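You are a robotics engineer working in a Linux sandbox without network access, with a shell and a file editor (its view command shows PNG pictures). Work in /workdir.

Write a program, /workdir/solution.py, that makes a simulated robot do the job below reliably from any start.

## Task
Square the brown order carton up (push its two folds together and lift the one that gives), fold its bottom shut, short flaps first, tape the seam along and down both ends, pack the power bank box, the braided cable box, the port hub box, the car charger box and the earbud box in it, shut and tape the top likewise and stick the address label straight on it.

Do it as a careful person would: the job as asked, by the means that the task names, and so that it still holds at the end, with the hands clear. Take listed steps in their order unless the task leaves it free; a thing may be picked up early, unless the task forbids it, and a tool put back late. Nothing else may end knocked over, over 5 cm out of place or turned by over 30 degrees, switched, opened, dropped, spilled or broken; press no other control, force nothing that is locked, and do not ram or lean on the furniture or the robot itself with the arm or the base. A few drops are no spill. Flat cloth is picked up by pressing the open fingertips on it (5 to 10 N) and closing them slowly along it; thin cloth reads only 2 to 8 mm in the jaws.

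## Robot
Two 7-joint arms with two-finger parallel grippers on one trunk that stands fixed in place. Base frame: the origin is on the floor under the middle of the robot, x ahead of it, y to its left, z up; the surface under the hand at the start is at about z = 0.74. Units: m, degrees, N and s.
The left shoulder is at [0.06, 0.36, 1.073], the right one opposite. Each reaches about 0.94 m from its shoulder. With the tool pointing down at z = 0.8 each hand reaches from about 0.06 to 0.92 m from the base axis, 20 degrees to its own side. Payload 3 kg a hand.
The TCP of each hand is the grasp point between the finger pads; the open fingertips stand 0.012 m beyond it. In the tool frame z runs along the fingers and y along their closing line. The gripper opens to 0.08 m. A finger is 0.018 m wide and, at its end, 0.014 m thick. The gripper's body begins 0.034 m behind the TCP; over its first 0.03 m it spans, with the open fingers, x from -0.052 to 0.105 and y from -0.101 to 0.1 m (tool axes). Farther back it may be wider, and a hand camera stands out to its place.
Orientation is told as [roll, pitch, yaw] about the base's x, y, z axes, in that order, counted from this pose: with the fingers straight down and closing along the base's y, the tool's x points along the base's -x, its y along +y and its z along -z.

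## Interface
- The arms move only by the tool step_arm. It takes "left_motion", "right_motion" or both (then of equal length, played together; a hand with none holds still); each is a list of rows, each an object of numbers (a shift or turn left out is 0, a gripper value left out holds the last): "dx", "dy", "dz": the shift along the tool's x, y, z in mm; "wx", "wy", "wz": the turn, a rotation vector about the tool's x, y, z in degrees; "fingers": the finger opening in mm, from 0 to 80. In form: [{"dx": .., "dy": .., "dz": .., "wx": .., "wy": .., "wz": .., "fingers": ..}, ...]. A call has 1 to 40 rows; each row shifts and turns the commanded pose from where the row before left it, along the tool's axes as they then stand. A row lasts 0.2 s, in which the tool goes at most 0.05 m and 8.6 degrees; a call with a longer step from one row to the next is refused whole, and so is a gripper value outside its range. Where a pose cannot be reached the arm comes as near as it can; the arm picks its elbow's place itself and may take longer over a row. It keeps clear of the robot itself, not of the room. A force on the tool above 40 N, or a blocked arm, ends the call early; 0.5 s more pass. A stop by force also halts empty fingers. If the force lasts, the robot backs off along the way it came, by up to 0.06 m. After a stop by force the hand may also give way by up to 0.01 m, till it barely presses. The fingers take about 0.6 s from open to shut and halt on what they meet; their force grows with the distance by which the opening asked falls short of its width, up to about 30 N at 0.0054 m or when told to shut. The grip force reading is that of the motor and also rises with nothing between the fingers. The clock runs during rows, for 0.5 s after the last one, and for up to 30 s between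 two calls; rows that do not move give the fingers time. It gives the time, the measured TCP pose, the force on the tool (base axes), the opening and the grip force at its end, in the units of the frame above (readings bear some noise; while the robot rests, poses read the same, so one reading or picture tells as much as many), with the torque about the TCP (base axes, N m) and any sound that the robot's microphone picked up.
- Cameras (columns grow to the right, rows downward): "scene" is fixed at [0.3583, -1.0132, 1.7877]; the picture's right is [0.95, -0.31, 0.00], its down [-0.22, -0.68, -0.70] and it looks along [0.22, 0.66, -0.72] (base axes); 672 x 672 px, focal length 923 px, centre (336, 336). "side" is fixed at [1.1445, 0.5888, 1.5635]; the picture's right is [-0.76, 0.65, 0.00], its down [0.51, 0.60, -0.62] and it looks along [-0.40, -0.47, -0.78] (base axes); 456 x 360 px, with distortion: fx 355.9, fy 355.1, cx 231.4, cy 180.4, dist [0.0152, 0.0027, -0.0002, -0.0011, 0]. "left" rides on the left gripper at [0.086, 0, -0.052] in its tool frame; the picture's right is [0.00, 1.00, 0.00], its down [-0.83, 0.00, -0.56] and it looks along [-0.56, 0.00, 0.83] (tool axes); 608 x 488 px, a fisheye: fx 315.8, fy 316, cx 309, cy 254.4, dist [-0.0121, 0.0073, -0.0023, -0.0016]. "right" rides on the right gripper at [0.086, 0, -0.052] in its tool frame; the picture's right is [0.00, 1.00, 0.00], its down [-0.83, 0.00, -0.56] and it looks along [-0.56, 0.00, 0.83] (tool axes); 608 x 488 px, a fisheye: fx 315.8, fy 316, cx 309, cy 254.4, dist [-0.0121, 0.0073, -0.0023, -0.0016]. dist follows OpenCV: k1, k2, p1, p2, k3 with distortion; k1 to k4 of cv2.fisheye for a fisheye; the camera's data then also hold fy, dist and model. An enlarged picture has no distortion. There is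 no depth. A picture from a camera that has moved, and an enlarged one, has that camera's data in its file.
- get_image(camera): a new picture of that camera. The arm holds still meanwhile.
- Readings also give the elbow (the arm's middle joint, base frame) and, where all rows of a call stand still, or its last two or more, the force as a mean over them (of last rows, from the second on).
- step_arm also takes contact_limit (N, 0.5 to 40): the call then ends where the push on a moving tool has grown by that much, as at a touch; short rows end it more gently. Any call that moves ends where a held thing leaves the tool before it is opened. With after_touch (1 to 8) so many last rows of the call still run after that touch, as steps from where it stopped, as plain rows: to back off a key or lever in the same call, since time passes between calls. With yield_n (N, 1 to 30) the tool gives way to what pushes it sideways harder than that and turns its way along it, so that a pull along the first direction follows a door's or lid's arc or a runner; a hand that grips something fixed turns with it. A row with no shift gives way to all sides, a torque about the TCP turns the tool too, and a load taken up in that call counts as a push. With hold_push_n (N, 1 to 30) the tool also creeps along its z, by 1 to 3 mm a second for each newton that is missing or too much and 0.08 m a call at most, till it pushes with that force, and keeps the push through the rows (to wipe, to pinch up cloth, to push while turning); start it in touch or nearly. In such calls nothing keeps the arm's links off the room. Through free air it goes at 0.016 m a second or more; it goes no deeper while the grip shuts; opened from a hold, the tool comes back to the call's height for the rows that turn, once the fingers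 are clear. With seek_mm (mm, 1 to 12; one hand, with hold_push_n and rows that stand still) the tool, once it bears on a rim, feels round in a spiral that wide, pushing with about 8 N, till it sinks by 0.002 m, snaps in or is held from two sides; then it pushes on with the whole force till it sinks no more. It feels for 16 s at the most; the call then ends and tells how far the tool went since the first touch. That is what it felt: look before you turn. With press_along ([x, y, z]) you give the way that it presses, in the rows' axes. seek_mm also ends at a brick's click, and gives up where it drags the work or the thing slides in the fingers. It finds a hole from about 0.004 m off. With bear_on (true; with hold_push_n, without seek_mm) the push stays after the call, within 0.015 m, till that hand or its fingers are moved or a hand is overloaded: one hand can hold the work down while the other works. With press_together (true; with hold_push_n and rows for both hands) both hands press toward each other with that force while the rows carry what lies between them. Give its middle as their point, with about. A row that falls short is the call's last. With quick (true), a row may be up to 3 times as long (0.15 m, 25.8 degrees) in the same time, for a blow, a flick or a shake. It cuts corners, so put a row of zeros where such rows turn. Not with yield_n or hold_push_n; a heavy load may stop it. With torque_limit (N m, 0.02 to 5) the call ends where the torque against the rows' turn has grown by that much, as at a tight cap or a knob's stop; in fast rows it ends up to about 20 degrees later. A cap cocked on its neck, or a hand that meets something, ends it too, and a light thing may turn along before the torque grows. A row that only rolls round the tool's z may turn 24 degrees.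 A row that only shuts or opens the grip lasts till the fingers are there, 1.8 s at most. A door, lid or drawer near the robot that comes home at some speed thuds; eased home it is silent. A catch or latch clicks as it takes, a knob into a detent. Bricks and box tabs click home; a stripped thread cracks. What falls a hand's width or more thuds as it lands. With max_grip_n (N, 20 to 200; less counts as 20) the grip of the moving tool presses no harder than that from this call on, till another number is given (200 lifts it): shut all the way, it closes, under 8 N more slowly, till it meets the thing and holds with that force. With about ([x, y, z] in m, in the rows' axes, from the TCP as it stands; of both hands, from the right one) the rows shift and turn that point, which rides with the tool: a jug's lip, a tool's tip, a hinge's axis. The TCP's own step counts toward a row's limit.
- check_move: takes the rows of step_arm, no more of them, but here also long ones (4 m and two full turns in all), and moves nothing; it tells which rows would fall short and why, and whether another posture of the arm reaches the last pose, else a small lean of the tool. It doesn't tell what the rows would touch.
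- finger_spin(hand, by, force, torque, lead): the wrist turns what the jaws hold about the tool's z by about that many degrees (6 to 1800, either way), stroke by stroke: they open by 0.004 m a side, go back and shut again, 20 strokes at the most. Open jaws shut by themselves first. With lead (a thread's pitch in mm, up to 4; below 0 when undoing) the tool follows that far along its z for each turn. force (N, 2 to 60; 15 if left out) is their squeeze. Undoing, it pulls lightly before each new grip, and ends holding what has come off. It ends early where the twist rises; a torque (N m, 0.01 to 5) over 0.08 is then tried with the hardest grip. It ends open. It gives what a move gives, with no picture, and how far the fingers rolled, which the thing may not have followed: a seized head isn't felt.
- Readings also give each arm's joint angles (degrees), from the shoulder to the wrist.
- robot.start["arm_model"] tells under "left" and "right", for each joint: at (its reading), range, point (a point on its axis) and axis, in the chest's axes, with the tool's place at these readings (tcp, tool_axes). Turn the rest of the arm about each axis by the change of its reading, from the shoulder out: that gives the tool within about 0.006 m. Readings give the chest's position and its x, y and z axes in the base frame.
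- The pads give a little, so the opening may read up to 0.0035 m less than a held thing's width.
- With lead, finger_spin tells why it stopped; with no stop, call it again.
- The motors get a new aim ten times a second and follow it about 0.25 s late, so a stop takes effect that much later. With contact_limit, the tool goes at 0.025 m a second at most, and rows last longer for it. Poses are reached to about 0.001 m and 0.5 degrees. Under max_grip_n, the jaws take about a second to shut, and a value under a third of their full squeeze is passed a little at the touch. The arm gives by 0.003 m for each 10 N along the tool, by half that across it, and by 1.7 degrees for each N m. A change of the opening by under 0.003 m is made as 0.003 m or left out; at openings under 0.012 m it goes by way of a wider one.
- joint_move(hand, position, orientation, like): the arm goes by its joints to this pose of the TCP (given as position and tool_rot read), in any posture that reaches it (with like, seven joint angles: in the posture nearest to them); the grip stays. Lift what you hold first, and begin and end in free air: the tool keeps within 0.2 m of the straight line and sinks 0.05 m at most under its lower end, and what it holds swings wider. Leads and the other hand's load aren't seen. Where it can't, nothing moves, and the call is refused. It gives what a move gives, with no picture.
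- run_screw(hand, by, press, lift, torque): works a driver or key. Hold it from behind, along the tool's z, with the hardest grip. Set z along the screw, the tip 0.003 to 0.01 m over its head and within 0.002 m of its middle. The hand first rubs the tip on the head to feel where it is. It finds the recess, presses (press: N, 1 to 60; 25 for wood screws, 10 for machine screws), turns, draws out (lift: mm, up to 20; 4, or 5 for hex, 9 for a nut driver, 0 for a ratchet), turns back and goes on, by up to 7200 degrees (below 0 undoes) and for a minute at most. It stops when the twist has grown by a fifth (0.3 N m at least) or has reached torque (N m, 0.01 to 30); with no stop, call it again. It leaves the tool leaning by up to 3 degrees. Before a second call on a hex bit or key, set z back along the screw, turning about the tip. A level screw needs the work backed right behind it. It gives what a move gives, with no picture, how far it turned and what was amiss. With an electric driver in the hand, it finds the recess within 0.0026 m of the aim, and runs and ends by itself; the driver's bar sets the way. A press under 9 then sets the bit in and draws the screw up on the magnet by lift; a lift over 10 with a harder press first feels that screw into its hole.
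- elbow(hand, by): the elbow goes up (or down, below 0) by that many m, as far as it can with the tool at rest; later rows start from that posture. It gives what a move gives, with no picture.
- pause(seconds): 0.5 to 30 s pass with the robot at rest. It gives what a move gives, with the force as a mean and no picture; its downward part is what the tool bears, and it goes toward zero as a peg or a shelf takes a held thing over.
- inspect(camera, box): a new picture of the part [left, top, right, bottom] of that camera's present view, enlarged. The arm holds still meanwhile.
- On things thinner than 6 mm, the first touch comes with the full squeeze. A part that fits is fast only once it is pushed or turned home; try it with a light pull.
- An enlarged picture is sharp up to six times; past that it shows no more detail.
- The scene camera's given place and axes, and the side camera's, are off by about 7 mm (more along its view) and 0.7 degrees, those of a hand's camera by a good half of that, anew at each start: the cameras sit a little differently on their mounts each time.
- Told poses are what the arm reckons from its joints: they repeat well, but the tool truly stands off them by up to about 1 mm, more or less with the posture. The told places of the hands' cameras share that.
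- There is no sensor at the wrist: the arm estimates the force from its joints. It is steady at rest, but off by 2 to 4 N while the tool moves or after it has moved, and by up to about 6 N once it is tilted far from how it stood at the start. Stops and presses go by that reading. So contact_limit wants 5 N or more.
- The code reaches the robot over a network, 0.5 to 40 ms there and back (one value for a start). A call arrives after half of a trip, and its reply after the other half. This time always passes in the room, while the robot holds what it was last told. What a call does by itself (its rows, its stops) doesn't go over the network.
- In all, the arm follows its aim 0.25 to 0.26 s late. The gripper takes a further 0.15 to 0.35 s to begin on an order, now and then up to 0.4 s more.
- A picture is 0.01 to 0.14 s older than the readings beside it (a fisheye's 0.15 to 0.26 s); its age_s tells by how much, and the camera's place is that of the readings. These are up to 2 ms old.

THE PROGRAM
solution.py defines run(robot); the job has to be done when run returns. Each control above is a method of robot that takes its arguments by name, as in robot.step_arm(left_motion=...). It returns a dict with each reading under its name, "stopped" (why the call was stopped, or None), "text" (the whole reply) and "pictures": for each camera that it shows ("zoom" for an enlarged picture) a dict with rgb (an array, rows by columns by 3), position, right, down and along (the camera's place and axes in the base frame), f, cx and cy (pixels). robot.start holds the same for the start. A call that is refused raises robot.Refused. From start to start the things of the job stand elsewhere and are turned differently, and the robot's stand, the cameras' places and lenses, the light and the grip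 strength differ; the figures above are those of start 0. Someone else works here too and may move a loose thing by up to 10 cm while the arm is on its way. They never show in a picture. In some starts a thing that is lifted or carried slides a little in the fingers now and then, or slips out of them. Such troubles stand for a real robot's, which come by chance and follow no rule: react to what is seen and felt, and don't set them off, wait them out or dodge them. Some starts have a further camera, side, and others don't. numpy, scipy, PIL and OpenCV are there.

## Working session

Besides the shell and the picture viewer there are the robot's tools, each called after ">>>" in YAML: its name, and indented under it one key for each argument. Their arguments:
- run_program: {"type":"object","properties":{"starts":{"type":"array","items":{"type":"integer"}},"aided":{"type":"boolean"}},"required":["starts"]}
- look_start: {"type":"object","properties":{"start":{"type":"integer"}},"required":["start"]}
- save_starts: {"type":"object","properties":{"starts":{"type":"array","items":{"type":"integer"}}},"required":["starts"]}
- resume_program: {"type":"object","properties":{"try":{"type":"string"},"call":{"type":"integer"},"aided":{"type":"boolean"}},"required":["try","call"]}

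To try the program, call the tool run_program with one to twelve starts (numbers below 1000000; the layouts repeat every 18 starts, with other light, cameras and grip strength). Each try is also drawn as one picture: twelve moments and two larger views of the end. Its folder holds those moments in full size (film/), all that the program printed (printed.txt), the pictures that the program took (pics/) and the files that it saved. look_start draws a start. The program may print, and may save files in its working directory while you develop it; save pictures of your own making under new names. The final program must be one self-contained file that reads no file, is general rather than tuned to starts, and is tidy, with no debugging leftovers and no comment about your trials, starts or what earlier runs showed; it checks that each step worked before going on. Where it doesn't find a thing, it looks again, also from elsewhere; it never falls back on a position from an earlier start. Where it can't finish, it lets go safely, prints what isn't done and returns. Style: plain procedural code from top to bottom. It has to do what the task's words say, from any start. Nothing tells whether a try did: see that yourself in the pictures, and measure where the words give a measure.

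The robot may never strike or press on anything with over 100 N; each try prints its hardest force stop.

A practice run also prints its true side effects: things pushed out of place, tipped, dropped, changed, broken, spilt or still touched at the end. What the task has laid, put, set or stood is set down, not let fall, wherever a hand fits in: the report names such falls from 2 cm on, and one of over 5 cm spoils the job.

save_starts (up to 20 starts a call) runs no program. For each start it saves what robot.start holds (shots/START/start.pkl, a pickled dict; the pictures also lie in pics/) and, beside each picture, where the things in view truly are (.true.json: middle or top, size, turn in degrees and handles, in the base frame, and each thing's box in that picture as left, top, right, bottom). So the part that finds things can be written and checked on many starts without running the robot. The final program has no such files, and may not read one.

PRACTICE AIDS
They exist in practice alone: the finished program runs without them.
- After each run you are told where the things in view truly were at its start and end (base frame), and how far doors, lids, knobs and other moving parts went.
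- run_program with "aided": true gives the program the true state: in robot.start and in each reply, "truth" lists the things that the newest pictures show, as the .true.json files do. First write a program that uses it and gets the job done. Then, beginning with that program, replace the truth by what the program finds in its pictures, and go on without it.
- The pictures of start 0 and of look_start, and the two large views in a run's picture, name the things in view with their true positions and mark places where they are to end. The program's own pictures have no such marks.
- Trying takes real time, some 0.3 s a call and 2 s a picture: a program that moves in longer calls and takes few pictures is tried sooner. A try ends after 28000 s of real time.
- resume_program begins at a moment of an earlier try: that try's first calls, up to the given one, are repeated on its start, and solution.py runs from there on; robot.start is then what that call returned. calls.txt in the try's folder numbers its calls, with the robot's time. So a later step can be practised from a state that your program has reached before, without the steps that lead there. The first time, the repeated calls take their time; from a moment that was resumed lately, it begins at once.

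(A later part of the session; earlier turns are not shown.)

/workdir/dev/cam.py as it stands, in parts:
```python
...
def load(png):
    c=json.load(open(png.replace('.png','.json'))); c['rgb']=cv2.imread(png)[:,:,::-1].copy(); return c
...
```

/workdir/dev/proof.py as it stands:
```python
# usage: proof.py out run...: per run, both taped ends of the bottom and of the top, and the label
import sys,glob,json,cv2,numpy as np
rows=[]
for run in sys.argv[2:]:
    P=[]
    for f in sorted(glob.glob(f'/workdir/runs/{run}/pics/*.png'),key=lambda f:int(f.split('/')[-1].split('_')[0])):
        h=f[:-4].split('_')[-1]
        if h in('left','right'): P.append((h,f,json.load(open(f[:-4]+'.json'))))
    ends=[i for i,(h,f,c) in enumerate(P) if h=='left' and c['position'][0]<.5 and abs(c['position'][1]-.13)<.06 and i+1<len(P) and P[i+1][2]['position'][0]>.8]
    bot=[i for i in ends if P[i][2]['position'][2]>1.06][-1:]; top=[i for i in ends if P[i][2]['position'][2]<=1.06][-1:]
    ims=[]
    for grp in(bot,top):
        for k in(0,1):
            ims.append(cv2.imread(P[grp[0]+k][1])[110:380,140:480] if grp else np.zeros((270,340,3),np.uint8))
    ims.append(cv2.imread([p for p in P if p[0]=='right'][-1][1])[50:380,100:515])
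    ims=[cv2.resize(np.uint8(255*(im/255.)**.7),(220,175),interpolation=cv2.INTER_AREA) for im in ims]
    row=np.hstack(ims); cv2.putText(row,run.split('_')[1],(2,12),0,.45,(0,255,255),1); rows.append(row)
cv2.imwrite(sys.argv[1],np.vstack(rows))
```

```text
truly, at the start (base frame, m): brown order carton middle [0.696, 0.085, 0.742], turned -87.0 degrees; power bank box middle [0.819, 0.278, 0.758], turned -3.0 degrees; brown order carton inside top [0.651, 0.083, 0.833], turned -87.0 degrees; braided cable box middle [0.884, 0.401, 0.753], turned 11.0 degrees; port hub box middle [0.779, -0.251, 0.754], turned -1.0 degrees; car charger box middle [0.679, 0.394, 0.758], turned -25.0 degrees; earbud box middle [0.647, 0.268, 0.759], turned 9.0 degrees; address label middle [0.784, -0.434, 0.815], turned -105.0 degrees; brown order carton back bottom flap middle [0.609, -0.099, 0.752], turned to 0.0 degrees (shut 90.0, open 0.0); brown order carton back wall middle [0.705, -0.095, 0.752], turned to 178.0 degrees (shut 90.0, open 0.0); red tape gun middle [0.635, -0.422, 0.769], turned 90.0 degrees; brown order carton back top flap middle [0.801, -0.09, 0.752], turned to 0.0 degrees (shut 90.0, open 0.0); brown order carton left bottom flap middle [0.602, 0.121, 0.749], turned to 0.0 degrees (shut 90.0, open 0.0); label feeder middle [0.809, -0.441, 0.777], turned -105.0 degrees; brown order carton front bottom flap middle [0.6, 0.08, 0.742], turned to 0.0 degrees (shut 90.0, open 0.0); brown order carton left wall middle [0.694, 0.125, 0.749], turned to 2.0 degrees (shut 90.0, open 0.0)
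truly, at the end (base frame, m): brown order carton middle [0.629, -0.121, 0.792], turned 147.0 degrees; power bank box middle [0.587, 0.002, 0.765], turned 58.0 degrees; brown order carton inside top [0.68, -0.044, 0.748], turned 147.0 degrees; braided cable box middle [0.756, -0.111, 0.76], turned 59.0 degrees; port hub box middle [0.727, -0.058, 0.761], turned -120.0 degrees; car charger box middle [0.656, -0.042, 0.761], turned 58.0 degrees; earbud box middle [0.659, -0.044, 0.798], turned 59.0 degrees; address label middle [0.705, -0.006, 0.845], turned -123.0 degrees; brown order carton front top flap middle [0.654, -0.083, 0.843], turned to 90.0 degrees (shut 90.0, open 0.0); brown order carton left top flap middle [0.748, -0.091, 0.839], turned to 89.7 degrees (shut 90.0, open 0.0); red tape gun middle [0.635, -0.422, 0.769], turned 91.0 degrees; brown order carton right top flap middle [0.606, 0.006, 0.839], turned to 89.7 degrees (shut 90.0, open 0.0); brown order carton back top flap middle [0.7, -0.002, 0.843], turned to 90.0 degrees (shut 90.0, open 0.0); brown order carton left wall middle [0.787, -0.115, 0.792], turned to 87.9 degrees (shut 90.0, open 0.0); brown order carton right wall middle [0.567, 0.03, 0.792], turned to 87.9 degrees (shut 90.0, open 0.0)
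truly, parts that move: brown order carton back bottom flap turns from 90 (shut) to 0 (open) degrees: 0 at the start, -72.2 to 90.3 on the way, 90 at the end; brown order carton back wall turns from 90 (shut) to 0 (open) degrees: 178 at the start, 48.1 to 178 on the way, 92.1 at the end; brown order carton back top flap turns from 90 (shut) to 0 (open) degrees: 0 at the start, -70.5 to 90.3 on the way, 90 at the end; brown order carton left bottom flap turns from 90 (shut) to 0 (open) degrees: 0 at the start, 0 to 103.5 on the way, 89.7 at the end; brown order carton front bottom flap turns from 90 (shut) to 0 (open) degrees: 0 at the start, -71.4 to 90.3 on the way, 90 at the end; brown order carton left wall turns from 90 (shut) to 0 (open) degrees: 2 at the start, 2 to 131.9 on the way, 87.9 at the end; brown order carton right bottom flap turns from 90 (shut) to 0 (open) degrees: -0 at the start, -0.9 to 100.9 on the way, 89.7 at the end; brown order carton left top flap turns from 90 (shut) to 0 (open) degrees: 0 at the start, -30.2 to 101.3 on the way, 89.7 at the end
The carton is packed, taped and labelled.

start 76: the program ran to its end; ended at 1288 s after 735 calls; force stops 0; side effects: none; picture: runs/116_start76/film.png
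truly, at the start (base frame, m): brown order carton middle [0.686, 0.094, 0.742], turned -92.0 degrees; power bank box middle [0.823, 0.289, 0.758], turned -7.0 degrees; brown order carton inside top [0.641, 0.095, 0.833], turned -92.0 degrees; braided cable box middle [0.847, 0.417, 0.753], turned 11.0 degrees; port hub box middle [0.813, -0.274, 0.754], turned -25.0 degrees; car charger box middle [0.679, 0.409, 0.758], turned 27.0 degrees; earbud box middle [0.691, 0.284, 0.759], turned -3.0 degrees; address label middle [0.886, -0.409, 0.815], turned -81.0 degrees; brown order carton right bottom flap middle [0.587, -0.123, 0.745], turned to -0.0 degrees (shut 90.0, open 0.0); brown order carton right wall middle [0.679, -0.126, 0.745], turned to 2.0 degrees (shut 90.0, open 0.0); brown order carton back wall middle [0.681, -0.086, 0.752], turned to 178.0 degrees (shut 90.0, open 0.0); brown order carton back bottom flap middle [0.584, -0.083, 0.752], turned to 0.0 degrees (shut 90.0, open 0.0); brown order carton right top flap middle [0.772, -0.129, 0.745], turned to -0.0 degrees (shut 90.0, open 0.0); brown order carton back top flap middle [0.777, -0.089, 0.752], turned to 0.0 degrees (shut 90.0, open 0.0); brown order carton left bottom flap middle [0.595, 0.137, 0.749], turned to 0.0 degrees (shut 90.0, open 0.0); red tape gun middle [0.646, -0.438, 0.769], turned 82.0 degrees
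truly, at the end (base frame, m): brown order carton middle [0.631, -0.124, 0.792], turned 149.0 degrees; power bank box middle [0.585, -0.003, 0.765], turned 61.0 degrees; brown order carton inside top [0.678, -0.046, 0.748], turned 149.0 degrees; braided cable box middle [0.761, -0.107, 0.76], turned 61.0 degrees; port hub box middle [0.728, -0.061, 0.761], turned -119.0 degrees; car charger box middle [0.658, -0.044, 0.761], turned 60.0 degrees; earbud box middle [0.66, -0.051, 0.798], turned 60.0 degrees; address label middle [0.699, -0.005, 0.845], turned -121.0 degrees; brown order carton front top flap middle [0.655, -0.085, 0.843], turned to 90.0 degrees (shut 90.0, open 0.0); brown order carton left top flap middle [0.749, -0.09, 0.839], turned to 89.7 degrees (shut 90.0, open 0.0); red tape gun middle [0.647, -0.436, 0.769], turned 83.0 degrees; brown order carton right top flap middle [0.603, 0.001, 0.839], turned to 89.7 degrees (shut 90.0, open 0.0); brown order carton back top flap middle [0.697, -0.003, 0.843], turned to 90.0 degrees (shut 90.0, open 0.0); brown order carton left wall middle [0.789, -0.112, 0.792], turned to 88.1 degrees (shut 90.0, open 0.0)
truly, parts that move: brown order carton right bottom flap turns from 90 (shut) to 0 (open) degrees: -0 at the start, -0.5 to 102.3 on the way, 89.7 at the end; brown order carton right wall turns from 90 (shut) to 0 (open) degrees: 2 at the start, 2 to 131.6 on the way, 88.1 at the end; brown order carton back wall turns from 90 (shut) to 0 (open) degrees: 178 at the start, 48.4 to 178 on the way, 91.9 at the end; brown order carton back bottom flap turns from 90 (shut) to 0 (open) degrees: 0 at the start, -73.3 to 90.3 on the way, 90 at the end; brown order carton right top flap turns from 90 (shut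) to 0 (open) degrees: -0 at the start, -74 to 100.7 on the way, 89.7 at the end; brown order carton back top flap turns from 90 (shut) to 0 (open) degrees: 0 at the start, -70.4 to 90.3 on the way, 90 at the end; brown order carton left bottom flap turns from 90 (shut) to 0 (open) degrees: 0 at the start, 0 to 106.3 on the way, 89.7 at the end; brown order carton left wall turns from 90 (shut) to 0 (open) degrees: 2 at the start, 2 to 131.6 on the way, 88.1 at the end
The carton is packed, taped and labelled.

start 77: the program ran to its end; ended at 1188 s after 641 calls; force stops 0; side effects: none; picture: runs/116_start77/film.png
truly, at the start (base frame, m): brown order carton middle [0.726, 0.101, 0.742], turned -93.0 degrees; power bank box middle [0.814, 0.293, 0.758], turned 0.0 degrees; brown order carton inside top [0.682, 0.104, 0.833], turned -93.0 degrees; braided cable box middle [0.829, 0.404, 0.753], turned 1.0 degrees; port hub box middle [0.921, -0.282, 0.754], turned 7.0 degrees; car charger box middle [0.677, 0.381, 0.758], turned -25.0 degrees; earbud box middle [0.659, 0.284, 0.759], turned -2.0 degrees; address label middle [0.856, -0.418, 0.815], turned -123.0 degrees; brown order carton right bottom flap middle [0.624, -0.114, 0.745], turned to -0.0 degrees (shut 90.0, open 0.0); brown order carton back bottom flap middle [0.622, -0.074, 0.752], turned to 0.0 degrees (shut 90.0, open 0.0); brown order carton back wall middle [0.718, -0.078, 0.752], turned to 178.0 degrees (shut 90.0, open 0.0); red tape gun middle [0.625, -0.395, 0.769], turned 90.0 degrees; brown order carton back top flap middle [0.814, -0.083, 0.752], turned to 0.0 degrees (shut 90.0, open 0.0); brown order carton front bottom flap middle [0.63, 0.106,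 0.742], turned to 0.0 degrees (shut 90.0, open 0.0); brown order carton left bottom flap middle [0.636, 0.146, 0.749], turned to 0.0 degrees (shut 90.0, open 0.0); brown order carton left wall middle [0.728, 0.142, 0.749], turned to 2.0 degrees (shut 90.0, open 0.0)
truly, at the end (base frame, m): brown order carton middle [0.627, -0.121, 0.792], turned 148.0 degrees; power bank box middle [0.592, -0.007, 0.765], turned 62.0 degrees; brown order carton inside top [0.676, -0.044, 0.748], turned 148.0 degrees; braided cable box middle [0.761, -0.101, 0.76], turned 59.0 degrees; port hub box middle [0.719, -0.07, 0.761], turned -122.0 degrees; car charger box middle [0.658, -0.039, 0.761], turned 61.0 degrees; earbud box middle [0.659, -0.043, 0.798], turned 61.0 degrees; address label middle [0.699, -0.005, 0.845], turned -122.0 degrees; brown order carton front top flap middle [0.651, -0.083, 0.843], turned to 90.0 degrees (shut 90.0, open 0.0); brown order carton left top flap middle [0.746, -0.089, 0.839], turned to 89.7 degrees (shut 90.0, open 0.0); red tape gun middle [0.625, -0.385, 0.769], turned 91.0 degrees; brown order carton right top flap middle [0.601, 0.004, 0.839], turned to 89.7 degrees (shut 90.0, open 0.0); brown order carton back top flap middle [0.696, -0.002, 0.843], turned to 90.0 degrees (shut 90.0, open 0.0); brown order carton left wall middle [0.785, -0.113, 0.792], turned to 88.5 degrees (shut 90.0, open 0.0); brown order carton right wall middle [0.562, 0.028, 0.792], turned to 88.5 degrees (shut 90.0, open 0.0)
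truly, parts that move: brown order carton right bottom flap turns from 90 (shut) to 0 (open) degrees: -0 at the start, -0 to 101.4 on the way, 89.7 at the end; brown order carton back bottom flap turns from 90 (shut) to 0 (open) degrees: 0 at the start, -69.1 to 90.3 on the way, 90 at the end; brown order carton back wall turns from 90 (shut) to 0 (open) degrees: 178 at the start, 47.2 to 178 on the way, 91.5 at the end; brown order carton back top flap turns from 90 (shut) to 0 (open) degrees: 0 at the start, -70.4 to 90.3 on the way, 90 at the end; brown order carton front bottom flap turns from 90 (shut) to 0 (open) degrees: 0 at the start, -70.7 to 90.3 on the way, 90 at the end; brown order carton left bottom flap turns from 90 (shut) to 0 (open) degrees: 0 at the start, 0 to 103.8 on the way, 89.7 at the end; brown order carton left wall turns from 90 (shut) to 0 (open) degrees: 2 at the start, 2 to 132.8 on the way, 88.5 at the end; brown order carton right wall turns from 90 (shut) to 0 (open) degrees: 2 at the start, 2 to 132.8 on the way, 88.5 at the end
The carton is packed, taped and labelled.

start 78: the program ran to its end; ended at 1251 s after 701 calls; force stops 0; side effects: none; picture: runs/116_start78/film.png
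truly, at the start (base frame, m): brown order carton middle [0.693, 0.073, 0.742], turned -85.0 degrees; power bank box middle [0.859, 0.284, 0.758], turned -10.0 degrees; brown order carton inside top [0.649, 0.07, 0.833], turned -85.0 degrees; braided cable box middle [0.838, 0.399, 0.753], turned 21.0 degrees; port hub box middle [0.92, -0.217, 0.754], turned 22.0 degrees; car charger box middle [0.668, 0.35, 0.758], turned -7.0 degrees; earbud box middle [0.637, 0.266, 0.759], turned 8.0 degrees; address label middle [0.799, -0.391, 0.815], turned -98.0 degrees; brown order carton back bottom flap middle [0.611, -0.114, 0.752], turned to 0.0 degrees (shut 90.0, open 0.0); brown order carton right bottom flap middle [0.618, -0.153, 0.745], turned to -0.0 degrees (shut 90.0, open 0.0); brown order carton back wall middle [0.707, -0.106, 0.752], turned to 178.0 degrees (shut 90.0, open 0.0); brown order carton right wall middle [0.71, -0.146, 0.745], turned to 2.0 degrees (shut 90.0, open 0.0); brown order carton front bottom flap middle [0.597, 0.066, 0.742], turned to 0.0 degrees (shut 90.0, open 0.0); brown order carton left bottom flap middle [0.598, 0.106, 0.749], turned to 0.0 degrees (shut 90.0, open 0.0); brown order carton back top flap middle [0.803, -0.098, 0.752], turned to 0.0 degrees (shut 90.0, open 0.0); brown order carton right top flap middle [0.803, -0.139, 0.745], turned to -0.0 degrees (shut 90.0, open 0.0)
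truly, at the end (base frame, m): brown order carton middle [0.631, -0.123, 0.792], turned 151.0 degrees; power bank box middle [0.58, -0.008, 0.765], turned 66.0 degrees; brown order carton inside top [0.676, -0.043, 0.748], turned 151.0 degrees; braided cable box middle [0.755, -0.106, 0.76], turned 61.0 degrees; port hub box middle [0.719, -0.066, 0.761], turned -119.0 degrees; car charger box middle [0.653, -0.044, 0.761], turned 61.0 degrees; address label middle [0.699, -0.004, 0.845], turned -120.0 degrees; brown order carton front top flap middle [0.653, -0.083, 0.843], turned to 90.0 degrees (shut 90.0, open 0.0); brown order carton left top flap middle [0.748, -0.085, 0.839], turned to 89.7 degrees (shut 90.0, open 0.0); red tape gun middle [0.625, -0.417, 0.769], turned 94.0 degrees; brown order carton right top flap middle [0.599, 0.002, 0.839], turned to 89.7 degrees (shut 90.0, open 0.0); brown order carton back top flap middle [0.693, 0.0, 0.843], turned to 90.0 degrees (shut 90.0, open 0.0); brown order carton left wall middle [0.788, -0.106, 0.792], turned to 87.9 degrees (shut 90.0, open 0.0); brown order carton back wall middle [0.715, 0.04, 0.792], turned to 92.1 degrees (shut 90.0, open 0.0)
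truly, parts that move: brown order carton back bottom flap turns from 90 (shut) to 0 (open) degrees: 0 at the start, -72.4 to 90.3 on the way, 90 at the end; brown order carton right bottom flap turns from 90 (shut) to 0 (open) degrees: -0 at the start, -0 to 99.8 on the way, 89.7 at the end; brown order carton back wall turns from 90 (shut) to 0 (open) degrees: 178 at the start, 47.8 to 178 on the way, 92.1 at the end; brown order carton right wall turns from 90 (shut) to 0 (open) degrees: 2 at the start, 2 to 132.2 on the way, 87.9 at the end; brown order carton front bottom flap turns from 90 (shut) to 0 (open) degrees: 0 at the start, -71.5 to 90.3 on the way, 90 at the end; brown order carton left bottom flap turns from 90 (shut) to 0 (open) degrees: 0 at the start, 0 to 105.5 on the way, 89.7 at the end; brown order carton back top flap turns from 90 (shut) to 0 (open) degrees: 0 at the start, -69.6 to 90.3 on the way, 90 at the end; brown order carton right top flap turns from 90 (shut) to 0 (open) degrees: -0 at the start, -74 to 100.7 on the way, 89.7 at the end
The carton is packed, taped and labelled.

start 97: the program ran to its end; ended at 1395 s after 789 calls; force stops 0; side effects: none; picture: runs/116_start97/film.png
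truly, at the start (base frame, m): brown order carton middle [0.689, 0.075, 0.742], turned -79.0 degrees; power bank box middle [0.816, 0.277, 0.758], turned -7.0 degrees; brown order carton inside top [0.646, 0.066, 0.833], turned -79.0 degrees; braided cable box middle [0.851, 0.396, 0.753], turned -12.0 degrees; port hub box middle [0.799, -0.305, 0.754], turned 9.0 degrees; car charger box middle [0.655, 0.408, 0.758], turned -2.0 degrees; earbud box middle [0.69, 0.272, 0.759], turned -2.0 degrees; address label middle [0.937, -0.423, 0.815], turned -88.0 degrees; brown order carton back bottom flap middle [0.629, -0.12, 0.752], turned to 0.0 degrees (shut 90.0, open 0.0); brown order carton left bottom flap middle [0.591, 0.097, 0.749], turned to 0.0 degrees (shut 90.0, open 0.0); red tape gun middle [0.649, -0.419, 0.769], turned 86.0 degrees; brown order carton back wall middle [0.724, -0.102, 0.752], turned to 178.0 degrees (shut 90.0, open 0.0); brown order carton left wall middle [0.682, 0.114, 0.749], turned to 2.0 degrees (shut 90.0, open 0.0); brown order carton front bottom flap middle [0.595, 0.056, 0.742], turned to 0.0 degrees (shut 90.0, open 0.0); brown order carton left top flap middle [0.772, 0.132, 0.749], turned to 0.0 degrees (shut 90.0, open 0.0); brown order carton back top flap middle [0.819, -0.083, 0.752], turned to 0.0 degrees (shut 90.0, open 0.0)
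truly, at the end (base frame, m): brown order carton middle [0.628, -0.124, 0.792], turned 152.0 degrees; power bank box middle [0.574, -0.007, 0.765], turned 64.0 degrees; brown order carton inside top [0.671, -0.043, 0.748], turned 152.0 degrees; braided cable box middle [0.753, -0.104, 0.76], turned 62.0 degrees; port hub box middle [0.718, -0.06, 0.761], turned -118.0 degrees; car charger box middle [0.647, -0.047, 0.761], turned 63.0 degrees; earbud box middle [0.649, -0.047, 0.798], turned 62.0 degrees; address label middle [0.691, -0.006, 0.845], turned -118.0 degrees; brown order carton front top flap middle [0.649, -0.084, 0.843], turned to 90.0 degrees (shut 90.0, open 0.0); brown order carton left top flap middle [0.745, -0.083, 0.839], turned to 89.7 degrees (shut 90.0, open 0.0); red tape gun middle [0.643, -0.408, 0.769], turned 88.0 degrees; brown order carton right top flap middle [0.593, -0.001, 0.839], turned to 89.7 degrees (shut 90.0, open 0.0); brown order carton back top flap middle [0.689, 0.0, 0.843], turned to 90.0 degrees (shut 90.0, open 0.0); brown order carton left wall middle [0.786, -0.103, 0.792], turned to 88.5 degrees (shut 90.0, open 0.0); brown order carton back wall middle [0.71, 0.04, 0.792], turned to 91.5 degrees (shut 90.0, open 0.0)
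truly, parts that move: brown order carton back bottom flap turns from 90 (shut) to 0 (open) degrees: 0 at the start, -69 to 90.3 on the way, 90 at the end; brown order carton left bottom flap turns from 90 (shut) to 0 (open) degrees: 0 at the start, 0 to 99.6 on the way, 89.7 at the end; brown order carton back wall turns from 90 (shut) to 0 (open) degrees: 178 at the start, 47.5 to 178 on the way, 91.5 at the end; brown order carton left wall turns from 90 (shut) to 0 (open) degrees: 2 at the start, 2 to 132.5 on the way, 88.5 at the end; brown order carton front bottom flap turns from 90 (shut) to 0 (open) degrees: 0 at the start, -70.8 to 90.3 on the way, 90 at the end; brown order carton left top flap turns from 90 (shut) to 0 (open) degrees: 0 at the start, -28.2 to 95.5 on the way, 89.7 at the end; brown order carton back top flap turns from 90 (shut) to 0 (open) degrees: 0 at the start, -70.2 to 90.3 on the way, 90 at the end; brown order carton right bottom flap turns from 90 (shut) to 0 (open) degrees: -0 at the start, -0 to 99.1 on the way, 89.7 at the end
The carton is packed, taped and labelled.

start 116: the program ran to its end; ended at 1157 s after 634 calls; force stops 0; side effects: none; picture: runs/116_start116/film.png
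truly, at the start (base frame, m): brown order carton middle [0.679, 0.081, 0.742], turned -76.0 degrees; power bank box middle [0.834, 0.283, 0.758], turned 12.0 degrees; brown order carton inside top [0.636, 0.07, 0.833], turned -76.0 degrees; braided cable box middle [0.853, 0.413, 0.753], turned -3.0 degrees; port hub box middle [0.806, -0.29, 0.754], turned -18.0 degrees; car charger box middle [0.673, 0.396, 0.758], turned 6.0 degrees; earbud box middle [0.65, 0.287, 0.759], turned -28.0 degrees; address label middle [0.929, -0.369, 0.815], turned -106.0 degrees; brown order carton back bottom flap middle [0.628, -0.117, 0.752], turned to 0.0 degrees (shut 90.0, open 0.0); brown order carton right bottom flap middle [0.642, -0.155, 0.745], turned to -0.0 degrees (shut 90.0, open 0.0); brown order carton left wall middle [0.67, 0.12, 0.749], turned to 2.0 degrees (shut 90.0, open 0.0); brown order carton back wall middle [0.722, -0.094, 0.752], turned to 178.0 degrees (shut 90.0, open 0.0); brown order carton front bottom flap middle [0.586, 0.058, 0.742], turned to 0.0 degrees (shut 90.0, open 0.0); brown order carton left top flap middle [0.76, 0.142, 0.749], turned to 0.0 degrees (shut 90.0, open 0.0); brown order carton left bottom flap middle [0.58, 0.098, 0.749], turned to 0.0 degrees (shut 90.0, open 0.0); brown order carton front top flap middle [0.773, 0.104, 0.742], turned to 0.0 degrees (shut 90.0, open 0.0)
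truly, at the end (base frame, m): brown order carton middle [0.632, -0.123, 0.792], turned 150.0 degrees; power bank box middle [0.584, -0.004, 0.765], turned 62.0 degrees; brown order carton inside top [0.678, -0.043, 0.748], turned 150.0 degrees; braided cable box middle [0.76, -0.106, 0.76], turned 62.0 degrees; port hub box middle [0.727, -0.058, 0.761], turned -116.0 degrees; car charger box middle [0.655, -0.045, 0.761], turned 61.0 degrees; earbud box middle [0.66, -0.044, 0.798], turned 61.0 degrees; address label middle [0.685, 0.005, 0.845], turned -119.0 degrees; brown order carton front top flap middle [0.655, -0.083, 0.843], turned to 90.0 degrees (shut 90.0, open 0.0); brown order carton left top flap middle [0.749, -0.086, 0.839], turned to 89.7 degrees (shut 90.0, open 0.0); red tape gun middle [0.651, -0.405, 0.769], turned 98.0 degrees; brown order carton right top flap middle [0.601, 0.002, 0.839], turned to 89.7 degrees (shut 90.0, open 0.0); brown order carton back top flap middle [0.695, 0.0, 0.843], turned to 90.0 degrees (shut 90.0, open 0.0); brown order carton left wall middle [0.79, -0.107, 0.792], turned to 88.0 degrees (shut 90.0, open 0.0)
truly, parts that move: brown order carton back bottom flap turns from 90 (shut) to 0 (open) degrees: 0 at the start, -71.3 to 90.3 on the way, 90 at the end; brown order carton right bottom flap turns from 90 (shut) to 0 (open) degrees: -0 at the start, -0 to 99.1 on the way, 89.7 at the end; brown order carton left wall turns from 90 (shut) to 0 (open) degrees: 2 at the start, 2 to 132.5 on the way, 88 at the end; brown order carton back wall turns from 90 (shut) to 0 (open) degrees: 178 at the start, 47.5 to 178 on the way, 92 at the end; brown order carton front bottom flap turns from 90 (shut) to 0 (open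) degrees: 0 at the start, -71.4 to 90.3 on the way, 90 at the end; brown order carton left top flap turns from 90 (shut) to 0 (open) degrees: 0 at the start, -27.9 to 99.1 on the way, 89.7 at the end; brown order carton left bottom flap turns from 90 (shut) to 0 (open) degrees: 0 at the start, 0 to 102.9 on the way, 89.7 at the end; brown order carton front top flap turns from 90 (shut) to 0 (open) degrees: 0 at the start, -70.3 to 90.3 on the way, 90 at the end
The carton is packed, taped and labelled.

start 99: the program ran to its end; ended at 1266 s after 708 calls; force stops 0; side effects: none; picture: runs/116_start99/film.png
truly, at the start (base frame, m): brown order carton middle [0.66, 0.099, 0.742], turned -83.0 degrees; power bank box middle [0.847, 0.271, 0.758], turned -6.0 degrees; brown order carton inside top [0.616, 0.093, 0.833], turned -83.0 degrees; braided cable box middle [0.836, 0.417, 0.753], turned 19.0 degrees; port hub box middle [0.898, -0.252, 0.754], turned 18.0 degrees; car charger box middle [0.62, 0.391, 0.758], turned -16.0 degrees; earbud box middle [0.657, 0.294, 0.759], turned 16.0 degrees; address label middle [0.938, -0.393, 0.815], turned -76.0 degrees; brown order carton right bottom flap middle [0.597, -0.131, 0.745], turned to -0.0 degrees (shut 90.0, open 0.0); brown order carton back bottom flap middle [0.588, -0.092, 0.752], turned to 0.0 degrees (shut 90.0, open 0.0); brown order carton right wall middle [0.689, -0.119, 0.745], turned to 2.0 degrees (shut 90.0, open 0.0); brown order carton back wall middle [0.684, -0.079, 0.752], turned to 178.0 degrees (shut 90.0, open 0.0); brown order carton left bottom flap middle [0.564, 0.127, 0.749], turned to 0.0 degrees (shut 90.0, open 0.0); brown order carton back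 top flap middle [0.779, -0.067, 0.752], turned to 0.0 degrees (shut 90.0, open 0.0); red tape gun middle [0.652, -0.458, 0.769], turned 88.0 degrees; brown order carton front bottom flap middle [0.565, 0.087, 0.742], turned to 0.0 degrees (shut 90.0, open 0.0)
truly, at the end (base frame, m): brown order carton middle [0.631, -0.121, 0.792], turned 152.0 degrees; power bank box middle [0.581, -0.005, 0.765], turned 63.0 degrees; brown order carton inside top [0.674, -0.041, 0.748], turned 152.0 degrees; braided cable box middle [0.755, -0.102, 0.76], turned 62.0 degrees; port hub box middle [0.717, -0.065, 0.761], turned -118.0 degrees; earbud box middle [0.652, -0.045, 0.798], turned 63.0 degrees; address label middle [0.695, -0.001, 0.845], turned -118.0 degrees; brown order carton front top flap middle [0.652, -0.081, 0.843], turned to 90.0 degrees (shut 90.0, open 0.0); brown order carton left top flap middle [0.747, -0.081, 0.839], turned to 89.7 degrees (shut 90.0, open 0.0); red tape gun middle [0.652, -0.456, 0.769], turned 89.0 degrees; brown order carton right top flap middle [0.596, 0.003, 0.839], turned to 89.7 degrees (shut 90.0, open 0.0); brown order carton back top flap middle [0.691, 0.003, 0.843], turned to 90.0 degrees (shut 90.0, open 0.0); brown order carton left wall middle [0.788, -0.102, 0.792], turned to 88.1 degrees (shut 90.0, open 0.0); brown order carton back wall middle [0.712, 0.043, 0.792], turned to 91.9 degrees (shut 90.0, open 0.0)
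truly, parts that move: brown order carton right bottom flap turns from 90 (shut) to 0 (open) degrees: -0 at the start, -1.6 to 101.3 on the way, 89.7 at the end; brown order carton back bottom flap turns from 90 (shut) to 0 (open) degrees: 0 at the start, -70.4 to 90.3 on the way, 90 at the end; brown order carton right wall turns from 90 (shut) to 0 (open) degrees: 2 at the start, 2 to 131.8 on the way, 88.1 at the end; brown order carton back wall turns from 90 (shut) to 0 (open) degrees: 178 at the start, 48.2 to 178 on the way, 91.9 at the end; brown order carton left bottom flap turns from 90 (shut) to 0 (open) degrees: 0 at the start, 0 to 103.3 on the way, 89.7 at the end; brown order carton back top flap turns from 90 (shut) to 0 (open) degrees: 0 at the start, -68.3 to 90.3 on the way, 90 at the end; brown order carton front bottom flap turns from 90 (shut) to 0 (open) degrees: 0 at the start, -72.1 to 90.3 on the way, 90 at the end; brown order carton left wall turns from 90 (shut) to 0 (open) degrees: 2 at the start, 2 to 131.8 on the way, 88.1 at the end
The carton is packed, taped and labelled.

start 100: the program ran to its end; ended at 1332 s after 770 calls; force stops 0; side effects: none; picture: runs/116_start100/film.png
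truly, at the start (base frame, m): brown order carton middle [0.692, 0.07, 0.742], turned -98.0 degrees; power bank box middle [0.83, 0.278, 0.758], turned 3.0 degrees; brown order carton inside top [0.648, 0.075, 0.833], turned -98.0 degrees; braided cable box middle [0.865, 0.368, 0.753], turned 5.0 degrees; port hub box middle [0.883, -0.16, 0.754], turned -7.0 degrees; car charger box middle [0.693, 0.39, 0.758], turned 9.0 degrees; earbud box middle [0.686, 0.273, 0.759], turned -19.0 degrees; address label middle [0.797, -0.447, 0.815], turned -111.0 degrees; brown order carton back bottom flap middle [0.573, -0.096, 0.752], turned to 0.0 degrees (shut 90.0, open 0.0); brown order carton back wall middle [0.668, -0.109, 0.752], turned to 178.0 degrees (shut 90.0, open 0.0); brown order carton back top flap middle [0.764, -0.122, 0.752], turned to 0.0 degrees (shut 90.0, open 0.0); red tape gun middle [0.665, -0.444, 0.769], turned 89.0 degrees; brown order carton front bottom flap middle [0.597, 0.082, 0.742], turned to 0.0 degrees (shut 90.0, open 0.0); brown order carton left bottom flap middle [0.606, 0.122, 0.749], turned to 0.0 degrees (shut 90.0, open 0.0); brown order carton left wall middle [0.698, 0.109, 0.749], turned to 2.0 degrees (shut 90.0, open 0.0); brown order carton front top flap middle [0.788, 0.057, 0.742], turned to 0.0 degrees (shut 90.0, open 0.0)
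truly, at the end (base frame, m): brown order carton middle [0.63, -0.128, 0.792], turned 151.0 degrees; power bank box middle [0.581, -0.009, 0.765], turned 61.0 degrees; brown order carton inside top [0.674, -0.048, 0.748], turned 151.0 degrees; braided cable box middle [0.757, -0.11, 0.76], turned 61.0 degrees; port hub box middle [0.72, -0.072, 0.761], turned -119.0 degrees; car charger box middle [0.652, -0.05, 0.761], turned 61.0 degrees; earbud box middle [0.654, -0.051, 0.798], turned 61.0 degrees; address label middle [0.683, -0.005, 0.845], turned -120.0 degrees; brown order carton front top flap middle [0.652, -0.088, 0.843], turned to 90.0 degrees (shut 90.0, open 0.0); brown order carton left top flap middle [0.747, -0.09, 0.839], turned to 89.7 degrees (shut 90.0, open 0.0); red tape gun middle [0.66, -0.444, 0.769], turned 89.0 degrees; brown order carton right top flap middle [0.598, -0.004, 0.839], turned to 89.7 degrees (shut 90.0, open 0.0); brown order carton back top flap middle [0.693, -0.005, 0.843], turned to 90.0 degrees (shut 90.0, open 0.0); brown order carton left wall middle [0.788, -0.111, 0.792], turned to 88.4 degrees (shut 90.0, open 0.0)
truly, parts that move: brown order carton back bottom flap turns from 90 (shut) to 0 (open) degrees: 0 at the start, -71.2 to 90.3 on the way, 90 at the end; brown order carton back wall turns from 90 (shut) to 0 (open) degrees: 178 at the start, 48.1 to 178 on the way, 91.6 at the end; brown order carton back top flap turns from 90 (shut) to 0 (open) degrees: 0 at the start, -70.1 to 90.3 on the way, 90 at the end; brown order carton front bottom flap turns from 90 (shut) to 0 (open) degrees: 0 at the start, -70.6 to 90.3 on the way, 90 at the end; brown order carton left bottom flap turns from 90 (shut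) to 0 (open) degrees: 0 at the start, 0 to 101.6 on the way, 89.7 at the end; brown order carton left wall turns from 90 (shut) to 0 (open) degrees: 2 at the start, 2 to 131.9 on the way, 88.4 at the end; brown order carton front top flap turns from 90 (shut) to 0 (open) degrees: 0 at the start, -71.1 to 90.3 on the way, 90 at the end; brown order carton right wall turns from 90 (shut) to 0 (open) degrees: 2 at the start, 2 to 131.9 on the way, 88.4 at the end
The carton is packed, taped and labelled.

start 83: the program ran to its end; ended at 1173 s after 660 calls; force stops 0; side effects: none; picture: runs/116_start83/film.png
truly, at the start (base frame, m): brown order carton middle [0.73, 0.09, 0.742], turned -90.0 degrees; power bank box middle [0.825, 0.285, 0.758], turned 1.0 degrees; brown order carton inside top [0.685, 0.09, 0.833], turned -90.0 degrees; braided cable box middle [0.83, 0.372, 0.753], turned -1.0 degrees; port hub box middle [0.81, -0.28, 0.754], turned 1.0 degrees; car charger box middle [0.68, 0.372, 0.758], turned -2.0 degrees; earbud box middle [0.685, 0.285, 0.759], turned 2.0 degrees; address label middle [0.815, -0.405, 0.815], turned -90.0 degrees; red tape gun middle [0.646, -0.417, 0.769], turned 92.0 degrees; brown order carton right bottom flap middle [0.638, -0.13, 0.745], turned to -0.0 degrees (shut 90.0, open 0.0); brown order carton back bottom flap middle [0.634, -0.09, 0.752], turned to 0.0 degrees (shut 90.0, open 0.0); brown order carton right wall middle [0.73, -0.131, 0.745], turned to 2.0 degrees (shut 90.0, open 0.0); brown order carton left bottom flap middle [0.638, 0.13, 0.749], turned to 0.0 degrees (shut 90.0, open 0.0); brown order carton back wall middle [0.73, -0.09, 0.752], turned to 178.0 degrees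 (shut 90.0, open 0.0); brown order carton front bottom flap middle [0.634, 0.09, 0.742], turned to 0.0 degrees (shut 90.0, open 0.0); brown order carton right top flap middle [0.822, -0.13, 0.745], turned to -0.0 degrees (shut 90.0, open 0.0)
truly, at the end (base frame, m): brown order carton middle [0.63, -0.119, 0.792], turned 149.0 degrees; power bank box middle [0.588, 0.002, 0.765], turned 58.0 degrees; brown order carton inside top [0.677, -0.041, 0.748], turned 149.0 degrees; braided cable box middle [0.756, -0.108, 0.76], turned 60.0 degrees; port hub box middle [0.725, -0.054, 0.761], turned -116.0 degrees; car charger box middle [0.654, -0.042, 0.763], turned 60.0 degrees; earbud box middle [0.662, -0.042, 0.8], turned 59.0 degrees; address label middle [0.701, -0.001, 0.845], turned -121.0 degrees; brown order carton front top flap middle [0.653, -0.08, 0.843], turned to 90.0 degrees (shut 90.0, open 0.0); brown order carton left top flap middle [0.748, -0.085, 0.839], turned to 89.7 degrees (shut 90.0, open 0.0); red tape gun middle [0.643, -0.416, 0.769], turned 93.0 degrees; brown order carton right top flap middle [0.602, 0.007, 0.839], turned to 89.7 degrees (shut 90.0, open 0.0); brown order carton back top flap middle [0.696, 0.002, 0.843], turned to 90.0 degrees (shut 90.0, open 0.0); brown order carton left wall middle [0.788, -0.107, 0.792], turned to 88.0 degrees (shut 90.0, open 0.0); brown order carton right wall middle [0.562, 0.029, 0.792], turned to 88.0 degrees (shut 90.0, open 0.0)
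truly, parts that move: brown order carton right bottom flap turns from 90 (shut) to 0 (open) degrees: -0 at the start, -0 to 100.2 on the way, 89.7 at the end; brown order carton back bottom flap turns from 90 (shut) to 0 (open) degrees: 0 at the start, -69.9 to 90.3 on the way, 90 at the end; brown order carton right wall turns from 90 (shut) to 0 (open) degrees: 2 at the start, 2 to 132.9 on the way, 88 at the end; brown order carton left bottom flap turns from 90 (shut) to 0 (open) degrees: 0 at the start, 0 to 101.4 on the way, 89.7 at the end; brown order carton back wall turns from 90 (shut) to 0 (open) degrees: 178 at the start, 47.1 to 178 on the way, 92 at the end; brown order carton front bottom flap turns from 90 (shut) to 0 (open) degrees: 0 at the start, -71.6 to 90.3 on the way, 90 at the end; brown order carton right top flap turns from 90 (shut) to 0 (open) degrees: -0 at the start, -72.8 to 98.1 on the way, 89.7 at the end; brown order carton left wall turns from 90 (shut) to 0 (open) degrees: 2 at the start, 2 to 132.9 on the way, 88 at the end
The carton is packed, taped and labelled.
```

```bash
cd /workdir && python3 dev/proof.py v/a.png 116_start90 116_start91 116_start92 116_start75 116_start76 116_start77; python3 dev/proof.py v/b.png 116_start78 116_start97 116_start116 116_start99 116_start100 116_start83
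cat > dev/packed.py <<'E'
# usage: packed.py out run...: the last look into the open carton of each run
import sys,glob,json,cv2,numpy as np
ims=[]
for run in sys.argv[2:]:
    last=None
    for f in sorted(glob.glob(f'/workdir/runs/{run}/pics/*_left.png'),key=lambda f:int(f.split('/')[-1].split('_')[0])):
        c=json.load(open(f[:-4]+'.json')); p=c['position']
        if abs(p[0]-.64)<.04 and abs(p[1]-.09)<.04 and abs(p[2]-1.082)<.01: last=f
    im=cv2.imread(last)[60:400,60:550]; im=cv2.resize(np.uint8(255*(im/255.)**.7),(330,229),interpolation=cv2.INTER_AREA)
    cv2.putText(im,run.split('_')[1],(2,12),0,.45,(0,255,255),1); ims.append(im)
while len(ims)%4: ims.append(0*ims[0])
cv2.imwrite(sys.argv[1],np.vstack([np.hstack(ims[i:i+4]) for i in range(0,len(ims),4)]))
E
python3 dev/packed.py v/c.png $(for s in 90 91 92 75 76 77 78 97 116 99 100 83; do echo 116_start$s; done)
for s in 90 91 92 75 76 77 78 97 116 99 100 83; do echo "$s: left-the-tool $(grep -c 'left the tool' runs/116_start$s/calls.txt) thud $(grep -c 'thud' runs/116_start$s/calls.txt)"; done; sed -n 300,304p runs/116_start97/calls.txt | cut -c1-250; ls runs/116_start97
```

```text
90: left-the-tool 0 thud 0
91: left-the-tool 0 thud 0
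92: left-the-tool 0 thud 0
75: left-the-tool 0 thud 0
76: left-the-tool 0 thud 0
77: left-the-tool 0 thud 0
78: left-the-tool 0 thud 0
97: left-the-tool 0 thud 0
116: left-the-tool 0 thud 0
99: left-the-tool 0 thud 0
100: left-the-tool 0 thud 0
83: left-the-tool 0 thud 0
300 520.2 s step_arm
301 520.9 s step_arm
302 523.0 s step_arm
303 524.8 s step_arm
304 528.0 s step_arm
calls.txt
film
film.png
pics
printed.txt
solution.py
```

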